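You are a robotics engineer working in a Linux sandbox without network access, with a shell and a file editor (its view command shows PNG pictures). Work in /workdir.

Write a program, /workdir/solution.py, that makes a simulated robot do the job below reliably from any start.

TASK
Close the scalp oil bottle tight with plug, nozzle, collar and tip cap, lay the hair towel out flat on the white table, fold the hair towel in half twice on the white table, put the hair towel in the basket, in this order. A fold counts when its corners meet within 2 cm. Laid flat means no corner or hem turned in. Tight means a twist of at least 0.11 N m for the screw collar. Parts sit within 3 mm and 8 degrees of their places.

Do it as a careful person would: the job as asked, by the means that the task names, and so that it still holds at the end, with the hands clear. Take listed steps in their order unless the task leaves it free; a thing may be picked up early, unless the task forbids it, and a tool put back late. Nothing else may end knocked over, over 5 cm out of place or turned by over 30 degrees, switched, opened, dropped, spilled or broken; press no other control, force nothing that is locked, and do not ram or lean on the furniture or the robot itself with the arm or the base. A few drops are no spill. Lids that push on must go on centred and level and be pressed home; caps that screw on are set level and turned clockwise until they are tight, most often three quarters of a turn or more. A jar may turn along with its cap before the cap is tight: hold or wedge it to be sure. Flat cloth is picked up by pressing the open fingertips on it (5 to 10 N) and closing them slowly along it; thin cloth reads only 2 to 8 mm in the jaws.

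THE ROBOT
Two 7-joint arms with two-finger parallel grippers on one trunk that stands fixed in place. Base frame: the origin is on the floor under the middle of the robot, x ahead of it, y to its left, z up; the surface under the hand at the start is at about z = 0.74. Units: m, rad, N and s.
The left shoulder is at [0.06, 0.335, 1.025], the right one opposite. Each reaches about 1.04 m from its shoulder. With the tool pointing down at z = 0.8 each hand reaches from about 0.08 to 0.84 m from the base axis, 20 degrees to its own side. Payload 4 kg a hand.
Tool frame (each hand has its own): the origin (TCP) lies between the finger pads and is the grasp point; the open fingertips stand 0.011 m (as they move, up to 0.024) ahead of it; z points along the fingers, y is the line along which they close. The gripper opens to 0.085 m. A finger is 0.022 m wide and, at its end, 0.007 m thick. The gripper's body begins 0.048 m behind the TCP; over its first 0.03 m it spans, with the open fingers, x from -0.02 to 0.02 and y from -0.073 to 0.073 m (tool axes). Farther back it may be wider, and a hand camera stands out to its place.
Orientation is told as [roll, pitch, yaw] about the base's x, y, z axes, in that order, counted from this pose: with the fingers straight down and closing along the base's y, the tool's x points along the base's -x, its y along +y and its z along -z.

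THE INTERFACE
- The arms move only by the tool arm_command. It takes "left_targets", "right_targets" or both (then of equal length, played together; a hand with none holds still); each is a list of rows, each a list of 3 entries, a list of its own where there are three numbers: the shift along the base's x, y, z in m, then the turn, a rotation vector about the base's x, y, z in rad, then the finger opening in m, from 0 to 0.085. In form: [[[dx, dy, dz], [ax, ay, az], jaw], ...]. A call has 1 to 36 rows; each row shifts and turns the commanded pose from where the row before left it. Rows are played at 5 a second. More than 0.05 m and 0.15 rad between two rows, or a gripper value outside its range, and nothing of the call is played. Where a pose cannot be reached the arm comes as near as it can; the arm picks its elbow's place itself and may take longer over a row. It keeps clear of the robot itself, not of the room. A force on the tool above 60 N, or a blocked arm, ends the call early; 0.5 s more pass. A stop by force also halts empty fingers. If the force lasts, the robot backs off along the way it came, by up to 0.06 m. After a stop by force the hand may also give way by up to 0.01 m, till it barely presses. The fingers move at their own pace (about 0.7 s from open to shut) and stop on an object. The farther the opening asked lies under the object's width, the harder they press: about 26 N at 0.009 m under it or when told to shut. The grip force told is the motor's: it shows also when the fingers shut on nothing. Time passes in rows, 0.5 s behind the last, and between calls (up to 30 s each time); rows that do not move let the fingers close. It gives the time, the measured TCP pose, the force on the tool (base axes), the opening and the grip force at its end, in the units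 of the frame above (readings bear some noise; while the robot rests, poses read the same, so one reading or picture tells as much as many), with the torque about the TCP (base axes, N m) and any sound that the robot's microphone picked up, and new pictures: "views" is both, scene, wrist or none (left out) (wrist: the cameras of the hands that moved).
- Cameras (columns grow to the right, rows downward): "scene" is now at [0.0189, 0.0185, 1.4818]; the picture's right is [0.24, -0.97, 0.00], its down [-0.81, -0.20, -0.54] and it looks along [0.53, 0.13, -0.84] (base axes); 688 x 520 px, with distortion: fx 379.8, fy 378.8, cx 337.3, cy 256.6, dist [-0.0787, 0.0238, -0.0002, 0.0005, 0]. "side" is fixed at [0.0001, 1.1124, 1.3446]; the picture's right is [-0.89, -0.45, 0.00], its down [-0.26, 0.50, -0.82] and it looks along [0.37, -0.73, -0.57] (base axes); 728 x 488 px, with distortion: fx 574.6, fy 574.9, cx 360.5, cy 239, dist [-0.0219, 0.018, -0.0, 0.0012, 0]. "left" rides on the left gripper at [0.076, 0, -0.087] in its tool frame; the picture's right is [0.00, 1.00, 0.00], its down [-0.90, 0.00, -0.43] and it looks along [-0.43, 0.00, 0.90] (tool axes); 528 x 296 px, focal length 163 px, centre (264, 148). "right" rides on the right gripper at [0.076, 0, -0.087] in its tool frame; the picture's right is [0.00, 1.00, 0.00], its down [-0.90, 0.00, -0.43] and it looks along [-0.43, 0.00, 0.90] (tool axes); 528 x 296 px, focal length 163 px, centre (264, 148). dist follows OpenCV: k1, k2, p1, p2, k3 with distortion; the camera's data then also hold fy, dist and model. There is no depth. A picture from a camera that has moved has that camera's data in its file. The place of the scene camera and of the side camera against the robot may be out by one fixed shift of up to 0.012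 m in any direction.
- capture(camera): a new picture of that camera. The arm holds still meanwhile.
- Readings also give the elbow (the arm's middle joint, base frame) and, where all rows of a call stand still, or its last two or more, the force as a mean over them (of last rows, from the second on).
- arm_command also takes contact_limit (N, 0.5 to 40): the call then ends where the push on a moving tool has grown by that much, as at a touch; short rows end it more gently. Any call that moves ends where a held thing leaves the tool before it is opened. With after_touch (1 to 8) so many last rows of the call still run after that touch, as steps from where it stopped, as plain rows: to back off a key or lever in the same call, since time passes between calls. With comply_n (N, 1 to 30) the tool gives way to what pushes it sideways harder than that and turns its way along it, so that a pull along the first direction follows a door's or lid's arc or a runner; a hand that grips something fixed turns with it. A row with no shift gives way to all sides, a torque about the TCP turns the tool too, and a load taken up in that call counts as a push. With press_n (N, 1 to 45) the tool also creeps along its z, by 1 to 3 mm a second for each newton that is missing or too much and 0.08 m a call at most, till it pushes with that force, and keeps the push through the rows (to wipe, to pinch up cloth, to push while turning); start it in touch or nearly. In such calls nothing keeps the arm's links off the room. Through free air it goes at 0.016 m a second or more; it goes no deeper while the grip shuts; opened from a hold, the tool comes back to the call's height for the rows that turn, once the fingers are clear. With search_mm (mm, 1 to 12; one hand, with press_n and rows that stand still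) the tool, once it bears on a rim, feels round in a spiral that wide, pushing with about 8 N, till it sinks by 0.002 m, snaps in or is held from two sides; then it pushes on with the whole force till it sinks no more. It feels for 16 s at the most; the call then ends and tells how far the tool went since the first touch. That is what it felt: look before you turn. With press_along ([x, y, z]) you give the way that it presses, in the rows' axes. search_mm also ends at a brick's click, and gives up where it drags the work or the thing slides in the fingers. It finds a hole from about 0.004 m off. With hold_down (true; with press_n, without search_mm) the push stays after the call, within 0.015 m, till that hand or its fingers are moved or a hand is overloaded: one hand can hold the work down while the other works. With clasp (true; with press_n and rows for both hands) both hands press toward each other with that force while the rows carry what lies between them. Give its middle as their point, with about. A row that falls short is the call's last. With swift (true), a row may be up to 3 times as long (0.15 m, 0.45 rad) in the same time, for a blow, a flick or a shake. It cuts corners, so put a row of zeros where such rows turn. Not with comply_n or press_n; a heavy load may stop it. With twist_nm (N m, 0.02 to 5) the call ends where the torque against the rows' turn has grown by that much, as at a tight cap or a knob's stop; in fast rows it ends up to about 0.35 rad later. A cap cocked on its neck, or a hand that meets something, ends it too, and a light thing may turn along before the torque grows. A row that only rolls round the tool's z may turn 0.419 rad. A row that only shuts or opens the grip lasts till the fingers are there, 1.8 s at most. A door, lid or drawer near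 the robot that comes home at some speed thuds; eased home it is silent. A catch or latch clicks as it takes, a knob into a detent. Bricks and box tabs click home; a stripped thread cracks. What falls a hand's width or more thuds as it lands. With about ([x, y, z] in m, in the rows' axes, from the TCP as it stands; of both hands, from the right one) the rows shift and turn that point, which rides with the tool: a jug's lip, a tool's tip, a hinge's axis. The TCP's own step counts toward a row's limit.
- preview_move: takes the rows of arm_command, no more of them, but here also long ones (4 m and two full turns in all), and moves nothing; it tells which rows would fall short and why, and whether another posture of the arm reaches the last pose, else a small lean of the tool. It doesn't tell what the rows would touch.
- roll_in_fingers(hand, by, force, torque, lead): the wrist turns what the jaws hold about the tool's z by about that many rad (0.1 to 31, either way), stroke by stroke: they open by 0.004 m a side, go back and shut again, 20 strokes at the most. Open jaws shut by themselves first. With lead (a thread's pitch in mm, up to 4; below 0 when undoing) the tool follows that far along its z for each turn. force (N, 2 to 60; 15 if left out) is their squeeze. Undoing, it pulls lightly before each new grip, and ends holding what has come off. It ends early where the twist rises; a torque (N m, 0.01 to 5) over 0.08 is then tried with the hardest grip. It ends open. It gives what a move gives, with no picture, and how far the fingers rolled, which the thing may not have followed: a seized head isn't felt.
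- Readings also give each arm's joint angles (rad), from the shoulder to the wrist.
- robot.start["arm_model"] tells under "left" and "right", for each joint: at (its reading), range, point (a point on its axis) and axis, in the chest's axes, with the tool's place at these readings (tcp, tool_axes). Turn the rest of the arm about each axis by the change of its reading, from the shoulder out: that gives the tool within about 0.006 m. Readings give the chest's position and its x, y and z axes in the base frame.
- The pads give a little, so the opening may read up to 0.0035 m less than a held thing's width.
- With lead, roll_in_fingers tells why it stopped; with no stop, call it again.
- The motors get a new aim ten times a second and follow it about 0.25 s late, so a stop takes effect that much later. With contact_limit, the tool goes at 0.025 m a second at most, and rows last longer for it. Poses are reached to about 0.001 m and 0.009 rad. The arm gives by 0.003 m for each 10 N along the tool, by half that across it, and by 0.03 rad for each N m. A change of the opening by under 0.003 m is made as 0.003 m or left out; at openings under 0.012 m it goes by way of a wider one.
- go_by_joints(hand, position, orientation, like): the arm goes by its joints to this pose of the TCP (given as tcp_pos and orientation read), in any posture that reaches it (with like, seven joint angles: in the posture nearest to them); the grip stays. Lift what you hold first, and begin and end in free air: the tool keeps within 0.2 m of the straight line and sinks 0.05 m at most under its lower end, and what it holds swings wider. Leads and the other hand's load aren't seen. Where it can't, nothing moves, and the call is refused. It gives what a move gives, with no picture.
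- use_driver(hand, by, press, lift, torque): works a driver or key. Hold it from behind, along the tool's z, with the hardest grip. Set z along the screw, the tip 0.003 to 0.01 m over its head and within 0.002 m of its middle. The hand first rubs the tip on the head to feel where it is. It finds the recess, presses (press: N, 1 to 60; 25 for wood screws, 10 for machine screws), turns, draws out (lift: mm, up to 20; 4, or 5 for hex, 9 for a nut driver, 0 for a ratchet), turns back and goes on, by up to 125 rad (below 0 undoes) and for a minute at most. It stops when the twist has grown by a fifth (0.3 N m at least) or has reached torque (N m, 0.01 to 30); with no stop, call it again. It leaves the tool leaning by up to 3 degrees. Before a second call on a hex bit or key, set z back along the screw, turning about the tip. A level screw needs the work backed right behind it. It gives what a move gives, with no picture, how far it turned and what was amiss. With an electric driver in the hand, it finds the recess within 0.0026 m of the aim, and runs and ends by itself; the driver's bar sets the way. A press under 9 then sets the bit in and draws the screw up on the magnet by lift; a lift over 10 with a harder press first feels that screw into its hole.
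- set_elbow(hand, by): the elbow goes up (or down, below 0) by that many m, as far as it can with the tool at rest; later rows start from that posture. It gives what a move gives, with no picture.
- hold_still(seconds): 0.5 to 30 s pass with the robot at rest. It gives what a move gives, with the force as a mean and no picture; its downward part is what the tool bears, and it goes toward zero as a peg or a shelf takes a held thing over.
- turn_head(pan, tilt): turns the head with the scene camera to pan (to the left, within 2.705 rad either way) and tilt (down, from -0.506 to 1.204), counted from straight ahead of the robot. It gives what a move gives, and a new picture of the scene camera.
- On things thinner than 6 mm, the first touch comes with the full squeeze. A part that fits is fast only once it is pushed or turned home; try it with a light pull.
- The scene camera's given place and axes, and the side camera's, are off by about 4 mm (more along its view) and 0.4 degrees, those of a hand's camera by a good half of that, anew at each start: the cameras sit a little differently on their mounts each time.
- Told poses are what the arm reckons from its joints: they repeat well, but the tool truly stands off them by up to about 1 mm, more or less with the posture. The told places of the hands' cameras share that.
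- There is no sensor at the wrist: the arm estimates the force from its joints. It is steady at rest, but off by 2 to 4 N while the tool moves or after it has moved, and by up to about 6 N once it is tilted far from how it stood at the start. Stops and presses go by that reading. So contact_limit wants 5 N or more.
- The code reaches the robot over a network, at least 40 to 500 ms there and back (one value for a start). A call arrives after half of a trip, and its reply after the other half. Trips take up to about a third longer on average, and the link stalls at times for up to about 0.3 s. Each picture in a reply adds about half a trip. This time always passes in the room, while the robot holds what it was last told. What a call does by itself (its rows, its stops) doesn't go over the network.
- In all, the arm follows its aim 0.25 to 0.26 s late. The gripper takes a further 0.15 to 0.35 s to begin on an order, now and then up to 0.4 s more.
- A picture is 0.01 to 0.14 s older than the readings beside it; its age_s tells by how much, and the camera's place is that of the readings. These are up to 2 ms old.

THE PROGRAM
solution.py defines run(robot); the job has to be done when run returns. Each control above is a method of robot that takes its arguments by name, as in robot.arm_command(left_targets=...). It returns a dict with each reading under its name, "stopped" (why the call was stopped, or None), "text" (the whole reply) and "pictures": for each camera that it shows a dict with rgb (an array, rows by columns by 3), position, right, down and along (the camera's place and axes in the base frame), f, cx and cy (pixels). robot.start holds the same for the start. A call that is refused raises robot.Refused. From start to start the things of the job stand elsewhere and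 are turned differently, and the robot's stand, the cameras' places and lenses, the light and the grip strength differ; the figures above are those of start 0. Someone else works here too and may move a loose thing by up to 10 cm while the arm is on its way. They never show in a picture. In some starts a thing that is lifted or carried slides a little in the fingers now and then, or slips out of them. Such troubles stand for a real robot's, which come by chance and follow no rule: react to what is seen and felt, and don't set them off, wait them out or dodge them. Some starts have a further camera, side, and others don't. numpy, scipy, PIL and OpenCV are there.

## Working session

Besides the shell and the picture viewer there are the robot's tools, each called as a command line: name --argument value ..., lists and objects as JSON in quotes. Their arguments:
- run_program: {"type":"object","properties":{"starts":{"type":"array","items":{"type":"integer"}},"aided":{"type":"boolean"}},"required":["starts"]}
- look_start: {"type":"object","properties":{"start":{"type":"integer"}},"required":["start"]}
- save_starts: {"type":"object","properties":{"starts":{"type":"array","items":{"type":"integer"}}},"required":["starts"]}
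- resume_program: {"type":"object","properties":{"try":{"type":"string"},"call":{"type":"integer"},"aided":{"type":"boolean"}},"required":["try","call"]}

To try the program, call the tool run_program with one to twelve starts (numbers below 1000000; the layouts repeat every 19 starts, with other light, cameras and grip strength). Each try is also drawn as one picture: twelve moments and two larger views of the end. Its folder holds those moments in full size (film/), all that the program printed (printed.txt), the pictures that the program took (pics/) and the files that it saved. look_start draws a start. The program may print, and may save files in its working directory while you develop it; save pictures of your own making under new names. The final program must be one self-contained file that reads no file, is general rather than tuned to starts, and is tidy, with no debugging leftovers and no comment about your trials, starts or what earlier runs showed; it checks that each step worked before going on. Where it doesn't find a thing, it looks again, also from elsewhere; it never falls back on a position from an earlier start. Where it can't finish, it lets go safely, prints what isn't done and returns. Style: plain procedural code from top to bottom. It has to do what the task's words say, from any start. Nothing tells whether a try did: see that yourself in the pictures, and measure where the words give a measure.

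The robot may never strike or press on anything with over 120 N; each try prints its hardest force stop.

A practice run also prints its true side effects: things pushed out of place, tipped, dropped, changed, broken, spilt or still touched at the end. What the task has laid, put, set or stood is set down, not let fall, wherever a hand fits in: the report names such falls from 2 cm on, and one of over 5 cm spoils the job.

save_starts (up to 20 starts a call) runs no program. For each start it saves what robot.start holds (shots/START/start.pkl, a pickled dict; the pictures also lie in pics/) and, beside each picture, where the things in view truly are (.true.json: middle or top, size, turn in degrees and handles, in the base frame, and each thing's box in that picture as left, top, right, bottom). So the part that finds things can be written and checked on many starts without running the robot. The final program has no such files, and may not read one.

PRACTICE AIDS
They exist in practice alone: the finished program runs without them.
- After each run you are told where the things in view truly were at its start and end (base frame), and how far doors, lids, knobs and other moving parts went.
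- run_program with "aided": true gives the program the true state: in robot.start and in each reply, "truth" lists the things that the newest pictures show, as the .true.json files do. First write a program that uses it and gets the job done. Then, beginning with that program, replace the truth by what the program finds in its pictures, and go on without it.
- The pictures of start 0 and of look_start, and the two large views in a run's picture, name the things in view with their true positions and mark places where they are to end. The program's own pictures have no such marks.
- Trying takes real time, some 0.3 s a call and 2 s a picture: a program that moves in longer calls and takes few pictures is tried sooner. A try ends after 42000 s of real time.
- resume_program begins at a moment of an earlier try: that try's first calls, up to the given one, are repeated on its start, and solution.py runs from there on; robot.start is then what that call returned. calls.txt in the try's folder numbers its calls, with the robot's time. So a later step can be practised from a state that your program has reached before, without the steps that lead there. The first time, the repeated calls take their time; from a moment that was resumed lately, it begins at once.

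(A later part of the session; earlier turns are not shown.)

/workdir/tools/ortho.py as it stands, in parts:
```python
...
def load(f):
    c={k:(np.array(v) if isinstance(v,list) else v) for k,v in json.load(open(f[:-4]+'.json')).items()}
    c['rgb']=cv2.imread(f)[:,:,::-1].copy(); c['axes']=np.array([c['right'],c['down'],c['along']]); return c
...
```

```bash
cd /workdir; cat dev/see.py dev/cal.py dev/dbg.py dev/r1.py dev/ids.py tools/mk.sh; cat dev/b3.py
```

```text
def balanced(rgb):
    """A picture without its colour cast: the palest part of it, the table, comes out grey."""
    pale = rgb.min(2)
    white = np.median(rgb[pale >= np.percentile(pale, 85)], axis=0)
    return rgb * (200 / white)


def sample(picture, points):
    """The colours that a picture shows at points of the base frame; NaN where it doesn't show them."""
    seen = (points - picture["position"]) @ picture["axes"].T
    depth = np.where(seen[..., 2] > 0.01, seen[..., 2], np.nan)
    x, y = seen[..., 0] / depth, seen[..., 1] / depth
    k1, k2 = picture.get("dist", (0, 0))[:2]
    bend = 1 + k1 * (x * x + y * y) + k2 * (x * x + y * y) ** 2
    at = [picture["cy"] + picture.get("fy", picture["f"]) * y * bend - 0.5, picture["cx"] + picture["f"] * x * bend - 0.5]
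    at = np.nan_to_num(at, nan=-9)
    return np.stack([ndimage.map_coordinates(picture["rgb"][..., i], at, float, order=1, cval=np.nan) for i in range(3)], -1)


def tones(rgb):
    """Lightness, redness and blueness, as logarithms."""
    red, green, blue = np.moveaxis(np.log(rgb + 12.0), -1, 0)
    return np.stack([green, red - green, blue - green], -1)


def rings(picture, xy, z, radii):
    """The tones on rings round a place: radius by angle."""
    around = toward(np.linspace(0, 2 * np.pi, 48, endpoint=False)).T
    points = np.asarray(xy) + radii[:, None, None] * around
    return tones(sample(picture, np.dstack([points, np.full(points.shape[:2], z)])))


def round_middle(picture, xy, z, radius):
    """The middle of a round thing seen from above, near xy, and the share of its edges that run round it."""
    radii = np.arange(0.45 * radius, radius + 0.003, 0.0005)

    def edges(at):
        return np.nan_to_num(np.diff(rings(picture, at, z, radii), axis=0)) * [0.5, 1, 1]

    def blur(at):
        return -np.sum(edges(at).mean(axis=1) ** 2)

    steps = np.arange(-0.008, 0.0081, 0.002)
    first = min((xy + [dx, dy] for dx in steps for dy in steps), key=blur)
    simplex = first + np.array([[0, 0], [0.001, 0], [0, 0.001]])
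    best = optimize.minimize(blur, first, method="Nelder-Mead", options={"initial_simplex": simplex, "xatol": 2e-5})
    return best.x, -best.fun / (np.sum((edges(best.x) ** 2).mean(axis=1)) + 1e-9)


LENS = np.array([0.076, 0.0, -0.087])
LENS_AXES = np.array([[0.0, 1.0, 0.0], [-0.903, 0.0, -0.43], [-0.43, 0.0, 0.903]])
PAD = dict(tip=0.0098, root=-0.0246, near=0.0098, far=-0.0095, inner=0.0423, middle=0.0454, outer=0.0506)


def mount_error(picture, first=None):
    """How far a hand's camera sits off its told place, in its own axes, from the edges of the open finger pads."""
    tip, root, near, far, inner, middle, outer = PAD.values()
    edges = np.array([[(near, inner, tip), (near, outer, tip)], [(near, middle, root), (near, outer, root)],
                      [(near, middle, tip), (near, middle, root)], [(near, outer, tip), (near, outer, root)],
                      [(far, inner, tip), (far, inner, root)], [(near, inner, tip), (far, inner, tip)]])
    edges = (np.concatenate([edges, edges * [1, -1, 1]]) - LENS) @ LENS_AXES.T
    points = edges[:, :1] + np.linspace(0.15, 0.85, 12)[:, None] * (edges[:, 1:] - edges[:, :1])
    light = np.sqrt(picture["rgb"].mean(2) + 4.0)
    slopes = [ndimage.gaussian_filter(light, 1.0, order=order) for order in ((0, 1), (1, 0))]

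    def misfit(error):
        seen = points - error
        at = picture["f"] * seen[..., :2] / seen[..., 2:] + [picture["cx"] - 0.5, picture["cy"] - 0.5]
        slope = np.stack([ndimage.map_coordinates(part, [at[..., 1], at[..., 0]], order=1).mean(1) for part in slopes], 1)
        run = at[:, -1] - at[:, 0]
        steep = np.abs(slope[:, 0] * run[:, 1] - slope[:, 1] * run[:, 0]) / np.linalg.norm(run, axis=1)
        return -np.sum(np.log(steep + 0.15))

    steps = np.arange(-0.006, 0.0061, 0.001)
    if first is None: first = np.array(min(itertools.product(steps, steps, 1.5 * steps), key=misfit))
    best = optimize.minimize(misfit, first, method="Nelder-Mead", options={"initial_simplex": first + 0.0006 * np.eye(4, 3), "xatol": 2e-5})
    return best.x, best.fun

place = {}
V = {}
LOG = open("log.txt", "w")


def log(*what):
    print(*what, file=LOG, flush=True)


def show(tag, hand):
    log(tag, "t", now["clock"], "r", round(time.time() - T0), hand[0], pose_of(hand).round(3).tolist(), "F", now[hand + "_force"], "w", now[hand + "_width"], now[hand + "_finger_force"], *brief(now))


def corners(tag):
    t = now.get("truth") and truth("hair towel")
    log("  ", tag, now["clock"], t and (np.array(t["own_corners"]) * 1000).round().astype(int).tolist(), t and t["lies_open"], "box", t and (np.array(t["corners"])[:, :2] * 1000).round().astype(int).tolist(), "top", t and t["top_z"])
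    return t and np.array(t["own_corners"])


count = [0]


def seen(outline, picture, middle, z):
    count[0] += 1
    steps = np.arange(-0.4, 0.4, CELL)
    xy = np.stack(np.meshgrid(middle[0] - steps, middle[1] - steps, indexing="ij"), -1)
    im = np.nan_to_num(sample(picture, np.dstack([xy, np.full(xy.shape[:2], z)]))).astype(np.uint8)[..., ::-1].copy()
    px = lambda p: tuple(int(round(v)) for v in ((middle - p[:2] + 0.4) / CELL)[::-1])
    c = corners("look %d" % count[0])
    if outline is not None:
        for tip in tips_of(outline):
            cv2.circle(im, px(tip["xy"]), 4, (0, 0, 255), 1)
        q, g = four_corners(outline)
        log("   quad", (q * 1000).round().astype(int).tolist(), round(g, 4), "tips", [(t["xy"].round(3).tolist(), round(float(t["angle"]), 2)) for t in tips_of(outline)], "hems", [(round(h["body"], 1), round(float(h["flaw"]), 3)) for h in straight_hems(outline)])
    if c is not None:
        for p in c:
            cv2.circle(im, px(p), 2, (255, 0, 255), -1)
    cv2.imwrite("look%02d.png" % count[0], im)


def run(robot):
    begin(robot)
    sid = start_id(robot)
    k = [0, 1, 2, 3, 4, 5, 6, 7, 10, 14, 15, 17].index(sid)
    jaw2, depth2 = [(0.064, 0.014), (0.07, 0.021)][k // 2 % 2]
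    shift = [0.008, 0.012][k % 2]
    beyond = depth2 + jaw2 / 2 - 0.008 + shift
    V.update(actions=9, depth=0.010, low=0.035, shift=shift, beyond1=(0.035, 0.025), jaw2=jaw2, depth2=(depth2, depth2), beyond2=(beyond - 0.004, beyond),
             way1=[[(-0.085, 0.41), (0.06, 0.41), (0.269, 0.2), (0.184, 0.175)]], land1=[(0.075, 0.13), (0.03, 0.075), (0.0, 0.045)],
             way2=[[(0.025, 0.075), (0.1, 0.125)]], land2=[(0.042, 0.105), (0.012, 0.072), (0.0, 0.06)],
             follow4=k % 3 > 0, depth4=0.02, inset4=0.075, way4=[(-0.012, 0.275), (-0.008, 0.215), (0.03, 0.175), (0.11, 0.1), (0.155, 0.06), (0.172, 0.05)])
    log("START", sid, V["shift"], depth2, round(beyond, 3), V["follow4"])
    heap = np.array(truth("hair towel")["centre"][:2])
    T = heap + [0.136, 0.008]
    place.update(towel=T + [-0.11, -0.033], edge=T[0] - 0.35, basket=np.array(truth("basket")["centre"][:2]))
    for hand in HANDS:
        straighten(robot, hand, aside(hand))
    outline = flatten(robot, heap)
    if outline is None:
        return
    log("FLAT", now["clock"])
    if not fold_once(robot, outline):
        return
    outline = look_at_towel(robot, place["towel"] - [0.08, 0.0], TABLE + 0.008, 1.02)
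    log("FOLD1", now["clock"])
    if not fold_twice(robot, outline):
        return
    outline = look_at_towel(robot, place["towel"] + [-0.08, 0.07], TABLE + 0.012, 0.98)
    log("FOLD2", now["clock"])
    move(robot, "left", aside("left"))
    stow(robot, outline)
    log("STOWED", now["clock"])
    move(robot, "right", pose_at("right", (*place["basket"], 1.0), -np.pi), jaw=OPEN, views="both")
    corners("END")
IDS = {0: [0.4956, 0.5236], 1: [0.4213, 0.3453], 2: [0.3773, 0.4407], 3: [0.5092, 0.4599], 4: [0.4589, 0.5895], 5: [0.4398, 0.6105], 6: [0.3798, 0.4988], 7: [0.424, 0.4887], 8: [0.4046, 0.463], 9: [0.5095, 0.5709], 10: [0.1635, 0.6577], 11: [0.4874, 0.4708], 12: [0.441, 0.4458], 13: [0.3964, 0.4852], 14: [0.4388, 0.6112], 15: [0.3373, 0.4843], 16: [0.3942, 0.4878], 17: [0.4633, 0.5011], 18: [0.4355, 0.4515]}

def start_id(robot):
    p = np.array(robot.start["left_tcp_pos"][:2])
    return min(IDS, key=lambda i: np.linalg.norm(p - IDS[i]))
cd /workdir && cat dev/base.py dev/ids.py dev/see.py dev/cal.py dev/dbg.py dev/towel.py "$@" > solution.py && python3 -m py_compile solution.py

TABLE = 0.74
FLOOR = 0.744
# name: gripped width, fingertips over its foot, height of its foot over the bottle's when it is home, height
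PARTS = {"drip plug": (0.011, 0.011, 0.091, 0.019), "nozzle": (0.017, 0.004, 0.102, 0.038),
         "screw collar": (0.030, 0.008, 0.096, 0.019), "tip cap": (0.014, 0.0075, 0.130, 0.016)}
LENS = np.array([0.076, 0.0, -0.087])


def ahead(w):
    return float(np.interp(w, [0, 0.015, 0.03, 0.05, 0.06, 0.085], [0.024, 0.0238, 0.023, 0.0205, 0.019, 0.011]))


def state(tag):
    print("   ", tag, "tcp", (tcp("left") * 1000).round(1).tolist(), *[f'{t["name"][:6]} {np.round(np.array(t["centre"]) * 1000).astype(int).tolist()} {t.get("yaw")} {t.get("tilt")};' for t in now["truth"] if t["name"] in PARTS or "bottle" in t["name"]], flush=True)


known = {}


def where(name):
    for t in now["truth"]:
        if "centre" in t:
            known[t["name"]] = np.array(t["centre"])
    return known[name]


def upright(xy, z, yaw):
    return np.array([xy[0], xy[1], z, yaw, 0, 0])


def over(robot, xy, z, yaw, tag, jaw=0.05):
    pose = upright(xy + 0.076 * toward(yaw), z + 0.15 - 0.087, yaw)
    here = pose_of("left")
    path = [pose]
    if np.linalg.norm(here[:2] - pose[:2]) > 0.03:
        top = max(here[2], pose[2], 0.92)
        path = [upright(here, top, here[3]), upright(pose, top, yaw), pose]
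    r = move(robot, "left", *path, jaw=jaw, views="wrist")
    print("PIC", tag, round(yaw, 2), *brief(r))
    state("over")


def run(robot):
    begin(robot)
    sid = start_id(robot)
    torque = [0.15, 0.2, 0.3, 0.2][sid % 4]
    lead = [2.5, 3.0, 2.0][sid % 3]
    print("START", sid, torque, lead)
    h = "left"
    T = np.array(truth("white table")["top"][:2])
    tray = where("small yellow tray")
    travel(robot, {"left": [upright(tray[:2] - [0.03, 0], 0.96, -np.pi)], "right": [pose_at("right", (0.40, T[1] - 0.15, 1.02), -np.pi)]}, views="both")
    spot = T + [-0.29, 0.17]
    psi = heading(spot - SHOULDER["right"][:2])
    for yaw in (-np.pi / 2, -1.5 * np.pi, -np.pi):
        over(robot, where("scalp oil bottle")[:2], FLOOR + 0.1, yaw, "bottle")
    home = where("scalp oil bottle")[:2]
    z = FLOOR + 0.089 + ahead(0.021)
    move(robot, h, upright(home, 0.92, -np.pi), jaw=0.04)
    move(robot, h, upright(home, z, -np.pi), step=0.025)
    play(robot, {h: still(0)}, views="wrist"); show("bottle gripped", h); state("g")
    via = np.array([home[0] - 0.03, spot[1]])
    move(robot, h, upright(home, z + 0.014, -np.pi), upright(via, z + 0.014, -np.pi), upright(spot, z + 0.004, -np.pi), step=0.025); state("carried")
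    move(robot, h, upright(spot, z - 0.009, -np.pi), step=0.004, contact_limit=6, views="wrist"); show("set", h); state("set")
    way = toward(psi)
    lean = np.radians(85)
    hold = np.array([*(spot - 0.006 * way), 0.788, psi - np.pi, lean * way[1], -lean * way[0]])
    back = hold - np.array([*(0.09 * way), 0, 0, 0, 0])
    r = move(robot, "right", shifted(back, dz=0.12), back, jaw=OPEN); show("right back", "right"); print(now["right_joint angles"], now["right_elbow"])
    r = move(robot, "right", hold, step=0.02, views="wrist"); show("right at", "right"); print(now["right_joint angles"], now["right_elbow"])
    play(robot, {h: still(0.04)})
    play(robot, {"right": still(0)}, views="wrist"); show("right holds", "right"); state("held")
    fit_yaw = psi - 2 * np.pi
    pick_yaw = -np.pi / 2
    top = 0.1
    for name, (d, tips, seat, height) in PARTS.items():
        for yaw in (fit_yaw + 1.5, fit_yaw):
            over(robot, where("scalp oil bottle")[:2], TABLE + top, yaw, "stack")
        b = where("scalp oil bottle")[:2]
        over(robot, where(name)[:2], FLOOR + 0.01, pick_yaw, name)
        if sid % 2:
            over(robot, where(name)[:2], FLOOR + 0.01, -np.pi, name)
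        over(robot, where(name)[:2], FLOOR + 0.01, pick_yaw, name)
        c = where(name)[:2]
        z = FLOOR + tips + ahead(d)
        move(robot, h, upright(c, 0.82, pick_yaw), jaw=d + 0.016)
        move(robot, h, upright(c, z, pick_yaw), step=0.02); show(name + " at", h)
        play(robot, {h: still(0)}, views="wrist"); show("gripped", h); state("g")
        seated = z - FLOOR + TABLE + seat
        clear = z - FLOOR + TABLE + top + 0.012
        move(robot, h, upright(c, clear + 0.01, pick_yaw), upright(b, clear + 0.01, fit_yaw), upright(b, clear - 0.005, fit_yaw), views="wrist"); show("above", h); state("a")
        note(robot.capture(camera="right"))
        move(robot, h, upright(b, seated - 0.004, fit_yaw), step=0.004, contact_limit=6, views="wrist"); show("touch", h); print("over seat", tcp(h)[2] - seated); state("t")
        if name == "screw collar":
            for k in range(2):
                r = note(robot.roll_in_fingers(hand=h, by=14.0, force=15, torque=torque, lead=lead)); show("rolled", h); print(now[h + "_moment"], now["right_moment"], now["right_force"])
                note(robot.capture(camera="right")); state("r")
                if "twist" in r["text"] or "torque" in r["text"]:
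                    break
        else:
            play(robot, {h: still(0, 8)}, press_n=22 if name != "nozzle" else 8, views="wrist"); show("pressed", h); print("over seat", tcp(h)[2] - seated); state("p")
        play(robot, {h: still(d + 0.016)})
        move(robot, h, upright(b, 0.93, pose_of(h)[3])); note(robot.capture(camera="right")); state("done")
        top = max(top, seat + height)
    over(robot, where("scalp oil bottle")[:2], TABLE + top, fit_yaw, "stack")
    b = where("scalp oil bottle")[:2]
    z = TABLE + 0.094 + ahead(0.03)
    move(robot, h, upright(b, 0.93, fit_yaw), jaw=0.046)
    move(robot, h, upright(b, z, fit_yaw), step=0.025)
    play(robot, {"right": still(OPEN)})
    play(robot, {h: still(0)}); show("collar gripped", h)
    move(robot, "right", back, shifted(back, dz=0.12), pose_at("right", (0.40, T[1] - 0.15, 1.02), -np.pi)); show("right away", "right"); print(now["right_joint angles"])
    move(robot, h, upright(b, z + 0.018, fit_yaw), upright(home, z + 0.018, fit_yaw), upright(home, z + 0.008, fit_yaw), step=0.025); state("back")
    move(robot, h, upright(home, z - 0.003, fit_yaw), step=0.004, contact_limit=6); show("set", h)
    play(robot, {h: still(0.046)})
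    move(robot, h, upright(home, 0.96, fit_yaw), views="both"); state("end")
```

```bash
cd /workdir; ls shots/0 shots/0/pics; cat tools/ortho.py; cat tools/mont.py; python3 -c "
import json;d=json.load(open('shots/0/pics/000_scene.true.json'));print(json.dumps(d)[:3500])"
```

```text
shots/0:
pics
start.pkl

shots/0/pics:
000_left.json
000_left.png
000_left.true.json
000_right.json
000_right.png
000_right.true.json
000_scene.json
000_scene.png
000_scene.true.json
000_side.json
000_side.png
000_side.true.json
import cv2,json,sys,numpy as np
def load(f):
    c={k:(np.array(v) if isinstance(v,list) else v) for k,v in json.load(open(f[:-4]+'.json')).items()}
    c['rgb']=cv2.imread(f)[:,:,::-1].copy(); c['axes']=np.array([c['right'],c['down'],c['along']]); return c
def project(c,P):
    d=P-c['position']; z=d@c['along']; x=d@c['right']/z; y=d@c['down']/z
    if 'dist' in c:
        k1,k2,p1,p2,k3=c['dist']; r=x*x+y*y; s=1+k1*r+k2*r*r+k3*r**3
        x,y=x*s+2*p1*x*y+p2*(r+2*x*x),y*s+p1*(r+2*y*y)+2*p2*x*y
    return np.stack([np.where(z>0,c['cx']+c['f']*x,-9),c['cy']+c.get('fy',c['f'])*y],-1)
def ortho(c,x0=0.25,x1=1.05,y0=-0.4,y1=0.7,res=0.0015,z=0.742):
    X,Y=np.meshgrid(np.arange(x1,x0,-res),np.arange(y1,y0,-res),indexing='ij')
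    uv=project(c,np.stack([X,Y,X*0+z],-1)).astype(np.float32)
    im=cv2.remap(c['rgb'][:,:,::-1].copy(),uv[...,0],uv[...,1],cv2.INTER_LINEAR)
    for x in np.arange(np.ceil(x0*10)/10,x1,.1):
        v=int((x1-x)/res); cv2.putText(im,'%.1f'%x,(0,v+4),0,.4,(0,0,255))
        for y in np.arange(np.ceil(y0*10)/10,y1,.1): cv2.circle(im,(int((y1-y)/res),v),1,(0,0,255),-1)
    for y in np.arange(np.ceil(y0*10)/10,y1,.1): cv2.putText(im,'%.1f'%y,(int((y1-y)/res)-10,10),0,.4,(0,0,255))
    return im
if __name__=='__main__':
    cv2.imwrite('v/a.png',np.hstack([ortho(load(f)) for f in sys.argv[1:]]))
import cv2,sys,numpy as np,argparse
a=argparse.ArgumentParser(); a.add_argument('files',nargs='+'); a.add_argument('-c',type=int,default=3); a.add_argument('-s',type=float,default=1); a.add_argument('-x',default=None); a.add_argument('-o',default='v/a.png')
a=a.parse_args()
ims=[]
for f in a.files:
    im=cv2.imread(f)
    if a.x:
        l,t,r,b=map(int,a.x.split(',')); im=im[t:b,l:r]
    im=cv2.resize(im,None,fx=a.s,fy=a.s,interpolation=cv2.INTER_CUBIC if a.s>1 else cv2.INTER_AREA)
    p=f.split('/'); cv2.putText(im,(p[1] if len(p)>2 else '')+' '+p[-1][:-4],(3,12),0,0.42,(0,0,255),1)
    ims.append(im)
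H=max(i.shape[0] for i in ims); W=max(i.shape[1] for i in ims)
ims=[cv2.copyMakeBorder(i,0,H-i.shape[0],0,W-i.shape[1],0) for i in ims]
c=min(a.c,len(ims))
while len(ims)%c: ims.append(ims[0]*0)
cv2.imwrite(a.o,np.vstack([np.hstack(ims[j:j+c]) for j in range(0,len(ims),c)]))
{"time_s": 0.0, "things": [{"name": "scalp oil bottle", "centre": [0.564, 0.478, 0.794], "size": [0.042, 0.042, 0.1], "yaw": -93.0, "tilt": 0, "foot_top_z": [0.744, 0.844], "box": [197, 172, 223, 209]}, {"name": "nozzle", "centre": [0.492, 0.452, 0.763], "size": [0.022, 0.022, 0.038], "yaw": -93.0, "tilt": 0, "foot_top_z": [0.744, 0.782], "box": [206, 217, 217, 230]}, {"name": "drip plug", "centre": [0.496, 0.51, 0.753], "size": [0.02, 0.02, 0.019], "yaw": -93.0, "tilt": 0, "foot_top_z": [0.744, 0.763], "box": [186, 215, 195, 223]}, {"name": "screw collar", "centre": [0.431, 0.457, 0.753], "size": [0.03, 0.03, 0.019], "yaw": -93.0, "tilt": 0, "foot_top_z": [0.744, 0.763], "box": [191, 237, 206, 251]}, {"name": "tip cap", "centre": [0.436, 0.513, 0.752], "size": [0.014, 0.014, 0.016], "yaw": -93.0, "tilt": 0, "foot_top_z": [0.744, 0.76], "box": [175, 234, 183, 242]}, {"name": "hair towel", "centre": [0.529, 0.164, 0.766], "corners": [[0.398, 0.239, 0.743], [0.475, 0.095, 0.743], [0.558, 0.068, 0.764], [0.643, 0.24, 0.759]], "top_z": 0.819, "own_corners": [[0.596, 0.236, 0.743], [0.527, 0.178, 0.743], [0.398, 0.239, 0.743], [0.573, 0.116, 0.783]], "lies_open": 0.2, "box": [281, 192, 360, 284]}, {"name": "white table", "top": [0.665, 0.172, 0.74], "size": [1.18, 0.7], "yaw": 90.0}, {"name": "towel basket", "top": [0.495, -0.188, 0.744], "size": [0.224, 0.304], "yaw": -90.0}, {"name": "small yellow tray", "centre": [0.504, 0.481, 0.745], "size": [0.13, 0.22, 0.01], "yaw": -93.0, "tilt": 0, "foot_top_z":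 [0.74, 0.75], "box": [159, 187, 244, 262]}, {"name": "yellow t-shirt", "centre": [0.722, 0.433, 0.772], "corners": [[0.623, 0.477, 0.742], [0.793, 0.333, 0.743], [0.823, 0.382, 0.744], [0.675, 0.55, 0.748]], "top_z": 0.851, "own_corners": [[0.801, 0.437, 0.741], [0.729, 0.429, 0.741], [0.673, 0.531, 0.741], [0.777, 0.356, 0.741]], "lies_open": 0.21, "neck": [0.638, 0.456, 0.745], "box": [207, 130, 295, 189]}, {"name": "basket", "centre": [0.495, -0.188, 0.762], "size": [0.23, 0.31, 0.045], "yaw": -90.0, "tilt": 0, "foot_top_z": [0.74, 0.785], "box": [418, 211, 537, 358]}]}
```

View /workdir/start0/pics/000_scene.png

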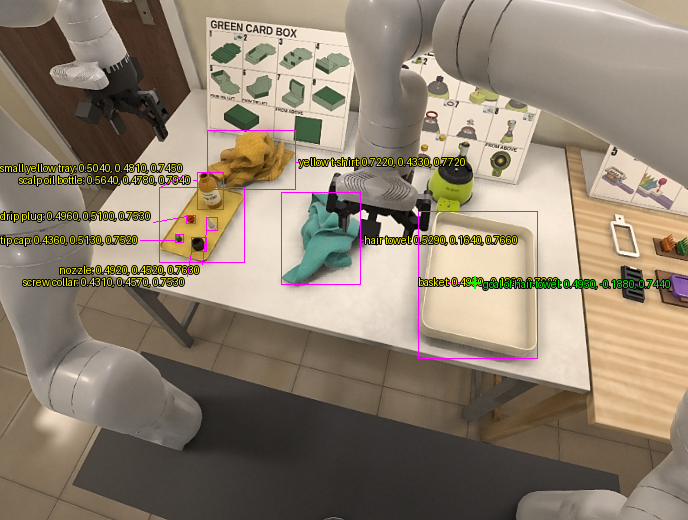

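```bash
cd /workdir; python3 - <<'E'
import json,glob,numpy as np,pickle
for s in range(19):
    th={}
    for f in glob.glob(f'shots/{s}/pics/*.true.json'):
        for t in json.load(open(f))['things']: th[t['name']]=t
    st=pickle.load(open(f'shots/{s}/start.pkl','rb'))
    T=np.array(th['white table']['top'][:2]) if 'white table' in th else None
    tr=th.get('small yellow tray')
    def rel(n): 
        return (np.round((np.array(th[n]['centre'][:2])-T)*1000).astype(int).tolist() if n in th else None)
    print(s,T,th['white table']['yaw'],'tray',rel('small yellow tray'),tr and tr['yaw'],'b',rel('scalp oil bottle'),'pl',rel('drip plug'),'no',rel('nozzle'),'co',rel('screw collar'),'cap',rel('tip cap'),'bask',rel('basket'),th.get('basket',{}).get('yaw'),'tow',rel('hair towel'),list(st['pictures']), st['head pan, tilt'], np.round(st['left_tcp_pos'],2), np.round(st['right_tcp_pos'],2))
E
ls runs | awk -F_ '{print $1}' | uniq -c | tr '\n' ' '; ls runs/025_start0/pics | head -80
```

```text
0 [0.665 0.172] 90.0 tray [-161, 309] -93.0 b [-101, 306] pl [-169, 338] no [-173, 280] co [-234, 285] cap [-229, 341] bask [-170, -360] -90.0 tow [-136, -8] ['scene', 'right', 'left', 'side'] [0.243, 0.997] [0.5  0.52 1.02] [0.37 0.04 1.02]
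1 [0.665 0.072] 90.0 tray [-229, 299] -94.0 b [-169, 294] pl [-237, 327] no [-241, 269] co [-303, 276] cap [-297, 331] bask [-170, -360] -90.0 tow [-136, -8] ['scene', 'right', 'left', 'side'] [0.108, 0.977] [0.42 0.35 1.11] [ 0.37 -0.05  1.08]
2 [0.615 0.222] 90.0 tray [-206, 296] -94.0 b [-146, 292] pl [-214, 325] no [-218, 267] co [-279, 273] cap [-274, 329] bask [-170, -360] -90.0 tow [-136, -8] ['scene', 'right', 'left', 'side'] [0.311, 1.038] [0.38 0.44 1.13] [0.38 0.   1.09]
3 [0.665 0.122] 90.0 tray [-180, 304] -101.0 b [-121, 293] pl [-185, 333] no [-195, 276] co [-256, 290] cap [-244, 344] bask [-170, -360] -90.0 tow [-136, -8] ['scene', 'right', 'left', 'side'] [0.236, 1.021] [0.51 0.46 1.03] [0.38 0.02 1.07]
4 [0.665 0.222] 90.0 tray [-206, 308] -94.0 b [-146, 304] pl [-214, 337] no [-219, 279] co [-280, 286] cap [-274, 342] bask [-170, -360] -90.0 tow [-136, -8] ['scene', 'right', 'left', 'side'] [0.319, 0.997] [0.46 0.59 1.11] [0.37 0.03 1.03]
5 [0.715 0.272] 90.0 tray [-209, 328] -64.0 b [-155, 354] pl [-230, 349] no [-205, 297] co [-262, 272] cap [-284, 323] bask [-170, -360] -90.0 tow [-136, -8] ['scene', 'right', 'left', 'side'] [0.398, 1.033] [0.44 0.61 1.05] [0.37 0.05 1.1 ]
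6 [0.665 0.172] 90.0 tray [-168, 310] -91.0 b [-108, 309] pl [-177, 338] no [-178, 280] co [-240, 283] cap [-237, 339] bask [-170, -360] -90.0 tow [-136, -8] ['scene', 'right', 'left', 'side'] [0.271, 0.93] [0.38 0.5  1.12] [0.38 0.02 1.02]
7 [0.615 0.172] 90.0 tray [-183, 304] -86.0 b [-123, 309] pl [-195, 331] no [-191, 274] co [-253, 271] cap [-255, 327] bask [-170, -360] -90.0 tow [-136, -8] ['scene', 'right', 'left', 'side'] [0.26, 1.042] [0.42 0.49 1.07] [0.37 0.04 1.09]
8 [0.665 0.122] 90.0 tray [-194, 309] -103.0 b [-136, 296] pl [-198, 338] no [-211, 282] co [-271, 297] cap [-257, 351] bask [-170, -360] -90.0 tow [-136, -8] ['scene', 'right', 'left', 'side'] [0.161, 0.979] [0.4  0.46 1.11] [0.37 0.03 1.03]
9 [0.665 0.122] 90.0 tray [-180, 318] -75.0 b [-122, 333] pl [-197, 342] no [-182, 286] co [-242, 272] cap [-255, 327] bask [-170, -360] -90.0 tow [-136, -8] ['scene', 'right', 'left', 'side'] [0.175, 1.005] [0.51 0.57 1.04] [ 0.38 -0.03  1.1 ]
10 [0.665 0.222] 90.0 tray None None b [-165, 306] pl [-230, 343] no [-238, 286] co [-299, 296] cap [-290, 352] bask [-170, -360] -90.0 tow [-136, -8] ['scene', 'right', 'left', 'side'] [0.339, 1.011] [0.16 0.66 1.09] [0.38 0.02 1.04]
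11 [0.665 0.072] 90.0 tray [-216, 289] -103.0 b [-157, 276] pl [-220, 318] no [-232, 262] co [-292, 277] cap [-278, 331] bask [-170, -360] -90.0 tow [-136, -8] ['scene', 'right', 'left', 'side'] [0.115, 0.969] [0.49 0.47 1.09] [ 0.38 -0.02  1.07]
12 [0.665 0.122] 90.0 tray [-214, 327] -82.0 b [-155, 335] pl [-228, 353] no [-220, 296] co [-282, 289] cap [-287, 345] bask [-179, -355] -91.0 tow [-136, -8] ['scene', 'right', 'left', 'side'] [0.204, 1.007] [0.44 0.45 1.05] [0.37 0.03 1.09]
13 [0.665 0.222] 90.0 tray [-210, 320] -80.0 b [-151, 331] pl [-225, 346] no [-215, 289] co [-276, 280] cap [-284, 335] bask [-181, -358] -91.0 tow [-136, -8] ['scene', 'right', 'left', 'side'] [0.328, 1.009] [0.4  0.49 1.13] [0.37 0.05 1.  ]
14 [0.765 0.222] 90.0 tray [-185, 306] -86.0 b [-125, 311] pl [-197, 333] no [-193, 275] co [-255, 273] cap [-257, 329] bask [-170, -360] -90.0 tow [-136, -8] ['scene', 'right', 'left', 'side'] [0.288, 0.92] [0.44 0.61 1.05] [0.38 0.02 1.04]
      1 002       1 003       3 004       1 005       1 006       1 007       1 008       1 009       1 010       1 011       1 012       1 013       1 014       1 015       1 016       1 017       1 018       1 019       1 020       1 021       1 022       1 023       8 024       1 025      12 026      12 027      12 028      12 029       1 030       1 031       1 032      12 033       3 034      12 035 Traceback (most recent call last):
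  File "<stdin>", line 11, in <module>
KeyError: 'white table'
ls: cannot access 'runs/025_start0/pics': No such file or directory
```

```bash
cd /workdir; ls -d runs/024* runs/025*; ls runs/024_start0 runs/024_start0/pics | head -60; ls runs/035_start0; grep -n PIC runs/024_start0/printed.txt | head -30; cat tools/t13.py | head -30
```

```text
runs/024_start1
runs/024_start2
runs/024_start3
runs/024_start4
runs/024_start5
runs/024_start6
runs/024_start7
runs/024_start8
runs/025_start5
calls.txt
film
film.png
log.txt
look01.png
look02.png
look03.png
look04.png
look05.png
look06.png
look07.png
pics
printed.txt
solution.py
import sys,os,glob; sys.path.insert(0,'/workdir'); sys.path.insert(0,'/workdir/tools')
os.chdir('/tmp')
from ortho import load, ortho
from solution import *
os.chdir('/workdir')
for r in sorted(glob.glob('runs/029_*')+glob.glob('runs/030*')):
    for h in ('left','right'):
        out=[];out2=[]
        for f in sorted(glob.glob(r+'/pics/*_%s.png'%h))[1:14]:
            rgb=cv2.imread(f)[...,::-1]
            b=balanced(rgb); t=tones(b); m=ndimage.binary_erosion(t[...,1]<-0.2,iterations=3)
            if m.sum()>1500:
                out.append(np.r_[np.median(t[m],0),np.percentile((t[...,2]-t[...,1])[m],10)]); out2.append(np.median(tones(rgb.astype(float))[m],0))
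        if out: print(r[5:],h[0],len(out),np.min(out,0).round(2),np.max(out,0).round(2),'raw',np.median(out2,0).round(2))ls: cannot access 'runs/024_start0': No such file or directory
ls: cannot access 'runs/024_start0/pics': No such file or directory
grep: runs/024_start0/printed.txt: No such file or directory
```

```bash
cd /workdir; ls runs/024_start2/pics | grep png | tr '\n' ' '; ls runs/024_start2/pics | grep -v png | head -5;  ls runs/026_start2/pics | head; python3 tools/mont.py runs/024_start{1,2,3,4,6,7}/pics/001_left.png -c 2 -s 1.5
```

```text
000_left.png 000_right.png 000_scene.png 000_side.png 001_left.png 001_right.png 001_scene.png 002_left.png 003_left.png 005_left.png 009_left.png 011_left.png 015_right.png 017_right.png 019_left.png 020_left.png 022_left.png 024_left.png 027_left.png 029_left.png 031_right.png 032_left.png 033_left.png 037_right.png 038_left.png 039_left.png 041_left.png 043_left.png 046_left.png 048_left.png 050_right.png 051_left.png 052_left.png 056_right.png 057_left.png 058_left.png 060_left.png 062_left.png 065_left.png 066_left.png 068_right.png 069_left.png 072_right.png 075_right.png 078_right.png 079_left.png 080_left.png 082_left.png 083_left.png 086_left.png 087_left.png 089_right.png 090_left.png 091_left.png 094_right.png 095_left.png 105_left.png 105_scene.png 000_left.json
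000_right.json
000_scene.json
000_side.json
001_left.json
000_left.json
000_left.png
000_right.json
000_right.png
000_scene.json
000_scene.png
000_side.json
000_side.png
001_left.json
001_left.png
```

View /workdir/v/a.png

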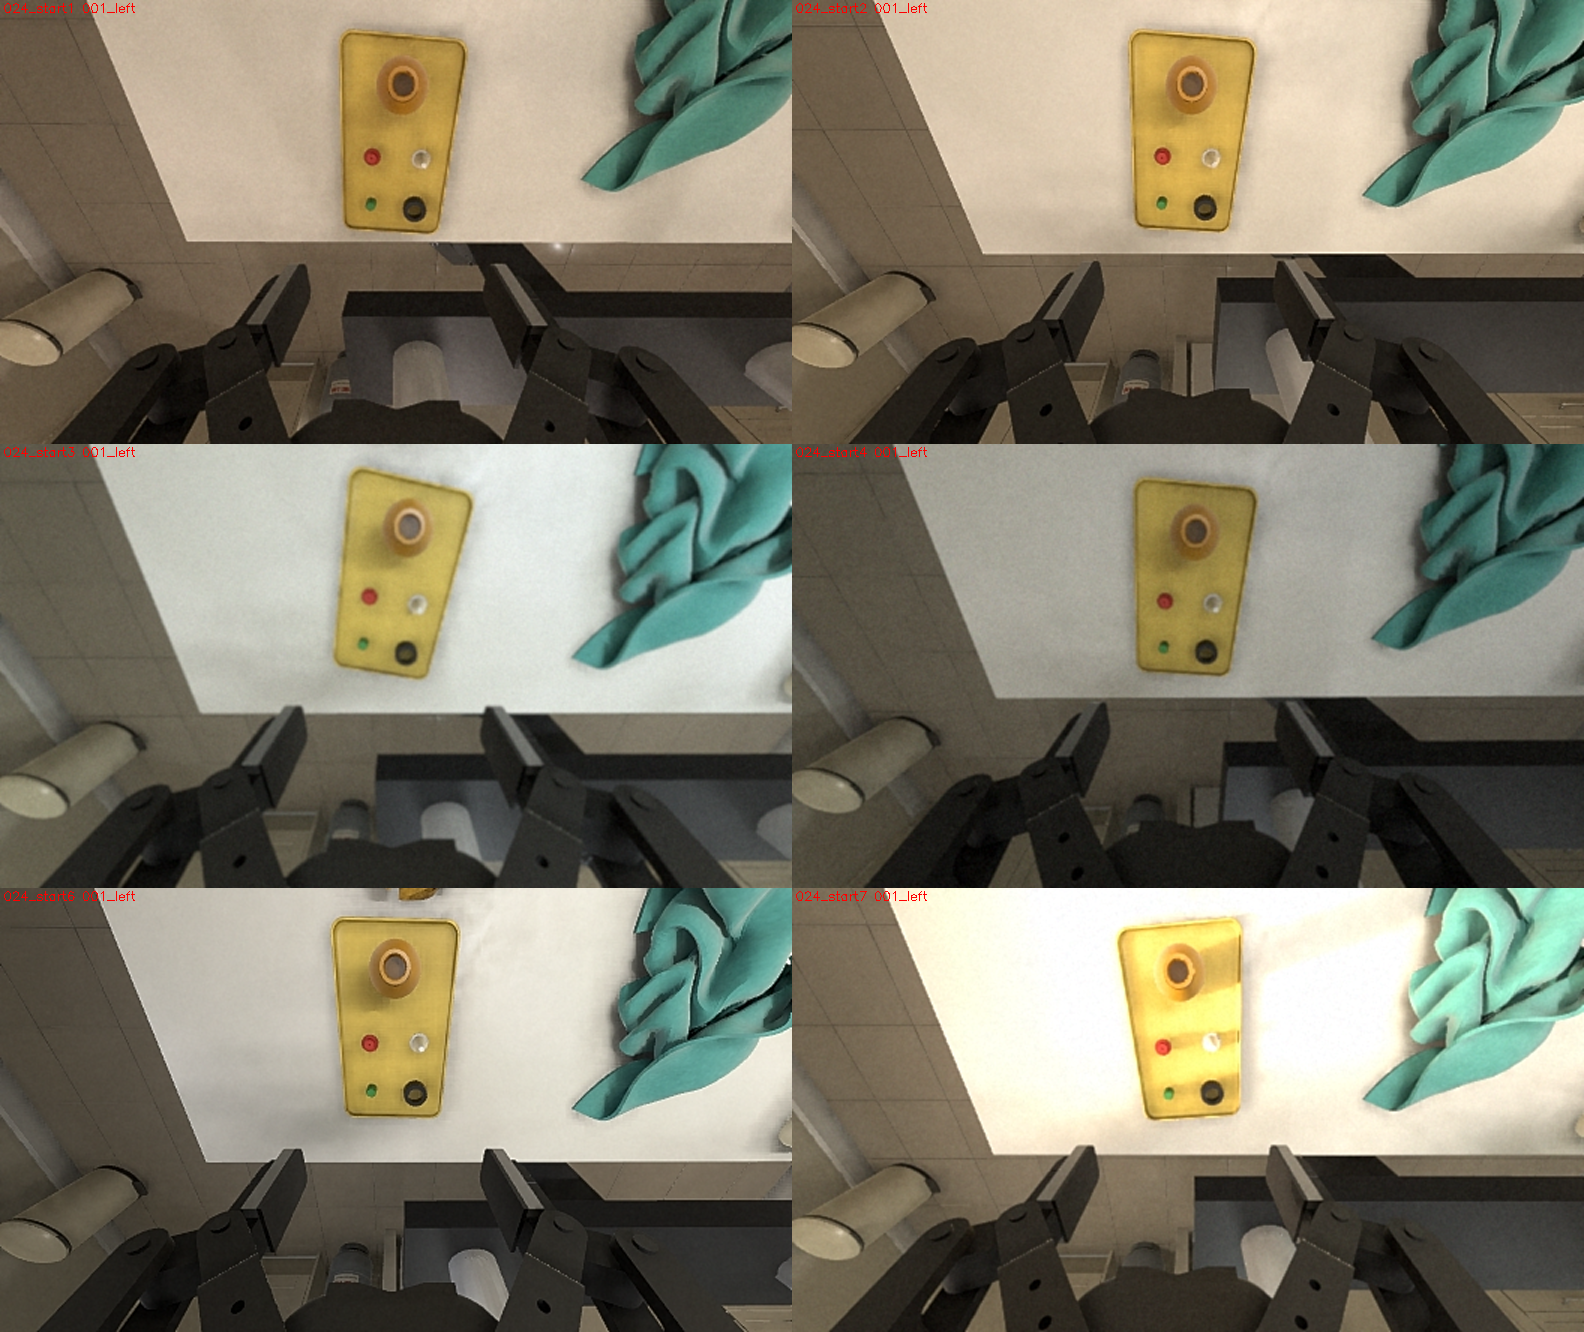

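```bash
cd /workdir; ls -d runs/026* | tr '\n' ' '; python3 tools/mont.py runs/026_start{0,1,3,5,7,14}/pics/001_left.png -c 2 -s 1.4
```

```text
runs/026_start0 runs/026_start1 runs/026_start10 runs/026_start14 runs/026_start15 runs/026_start17 runs/026_start2 runs/026_start3 runs/026_start4 runs/026_start5 runs/026_start6 runs/026_start7 
```

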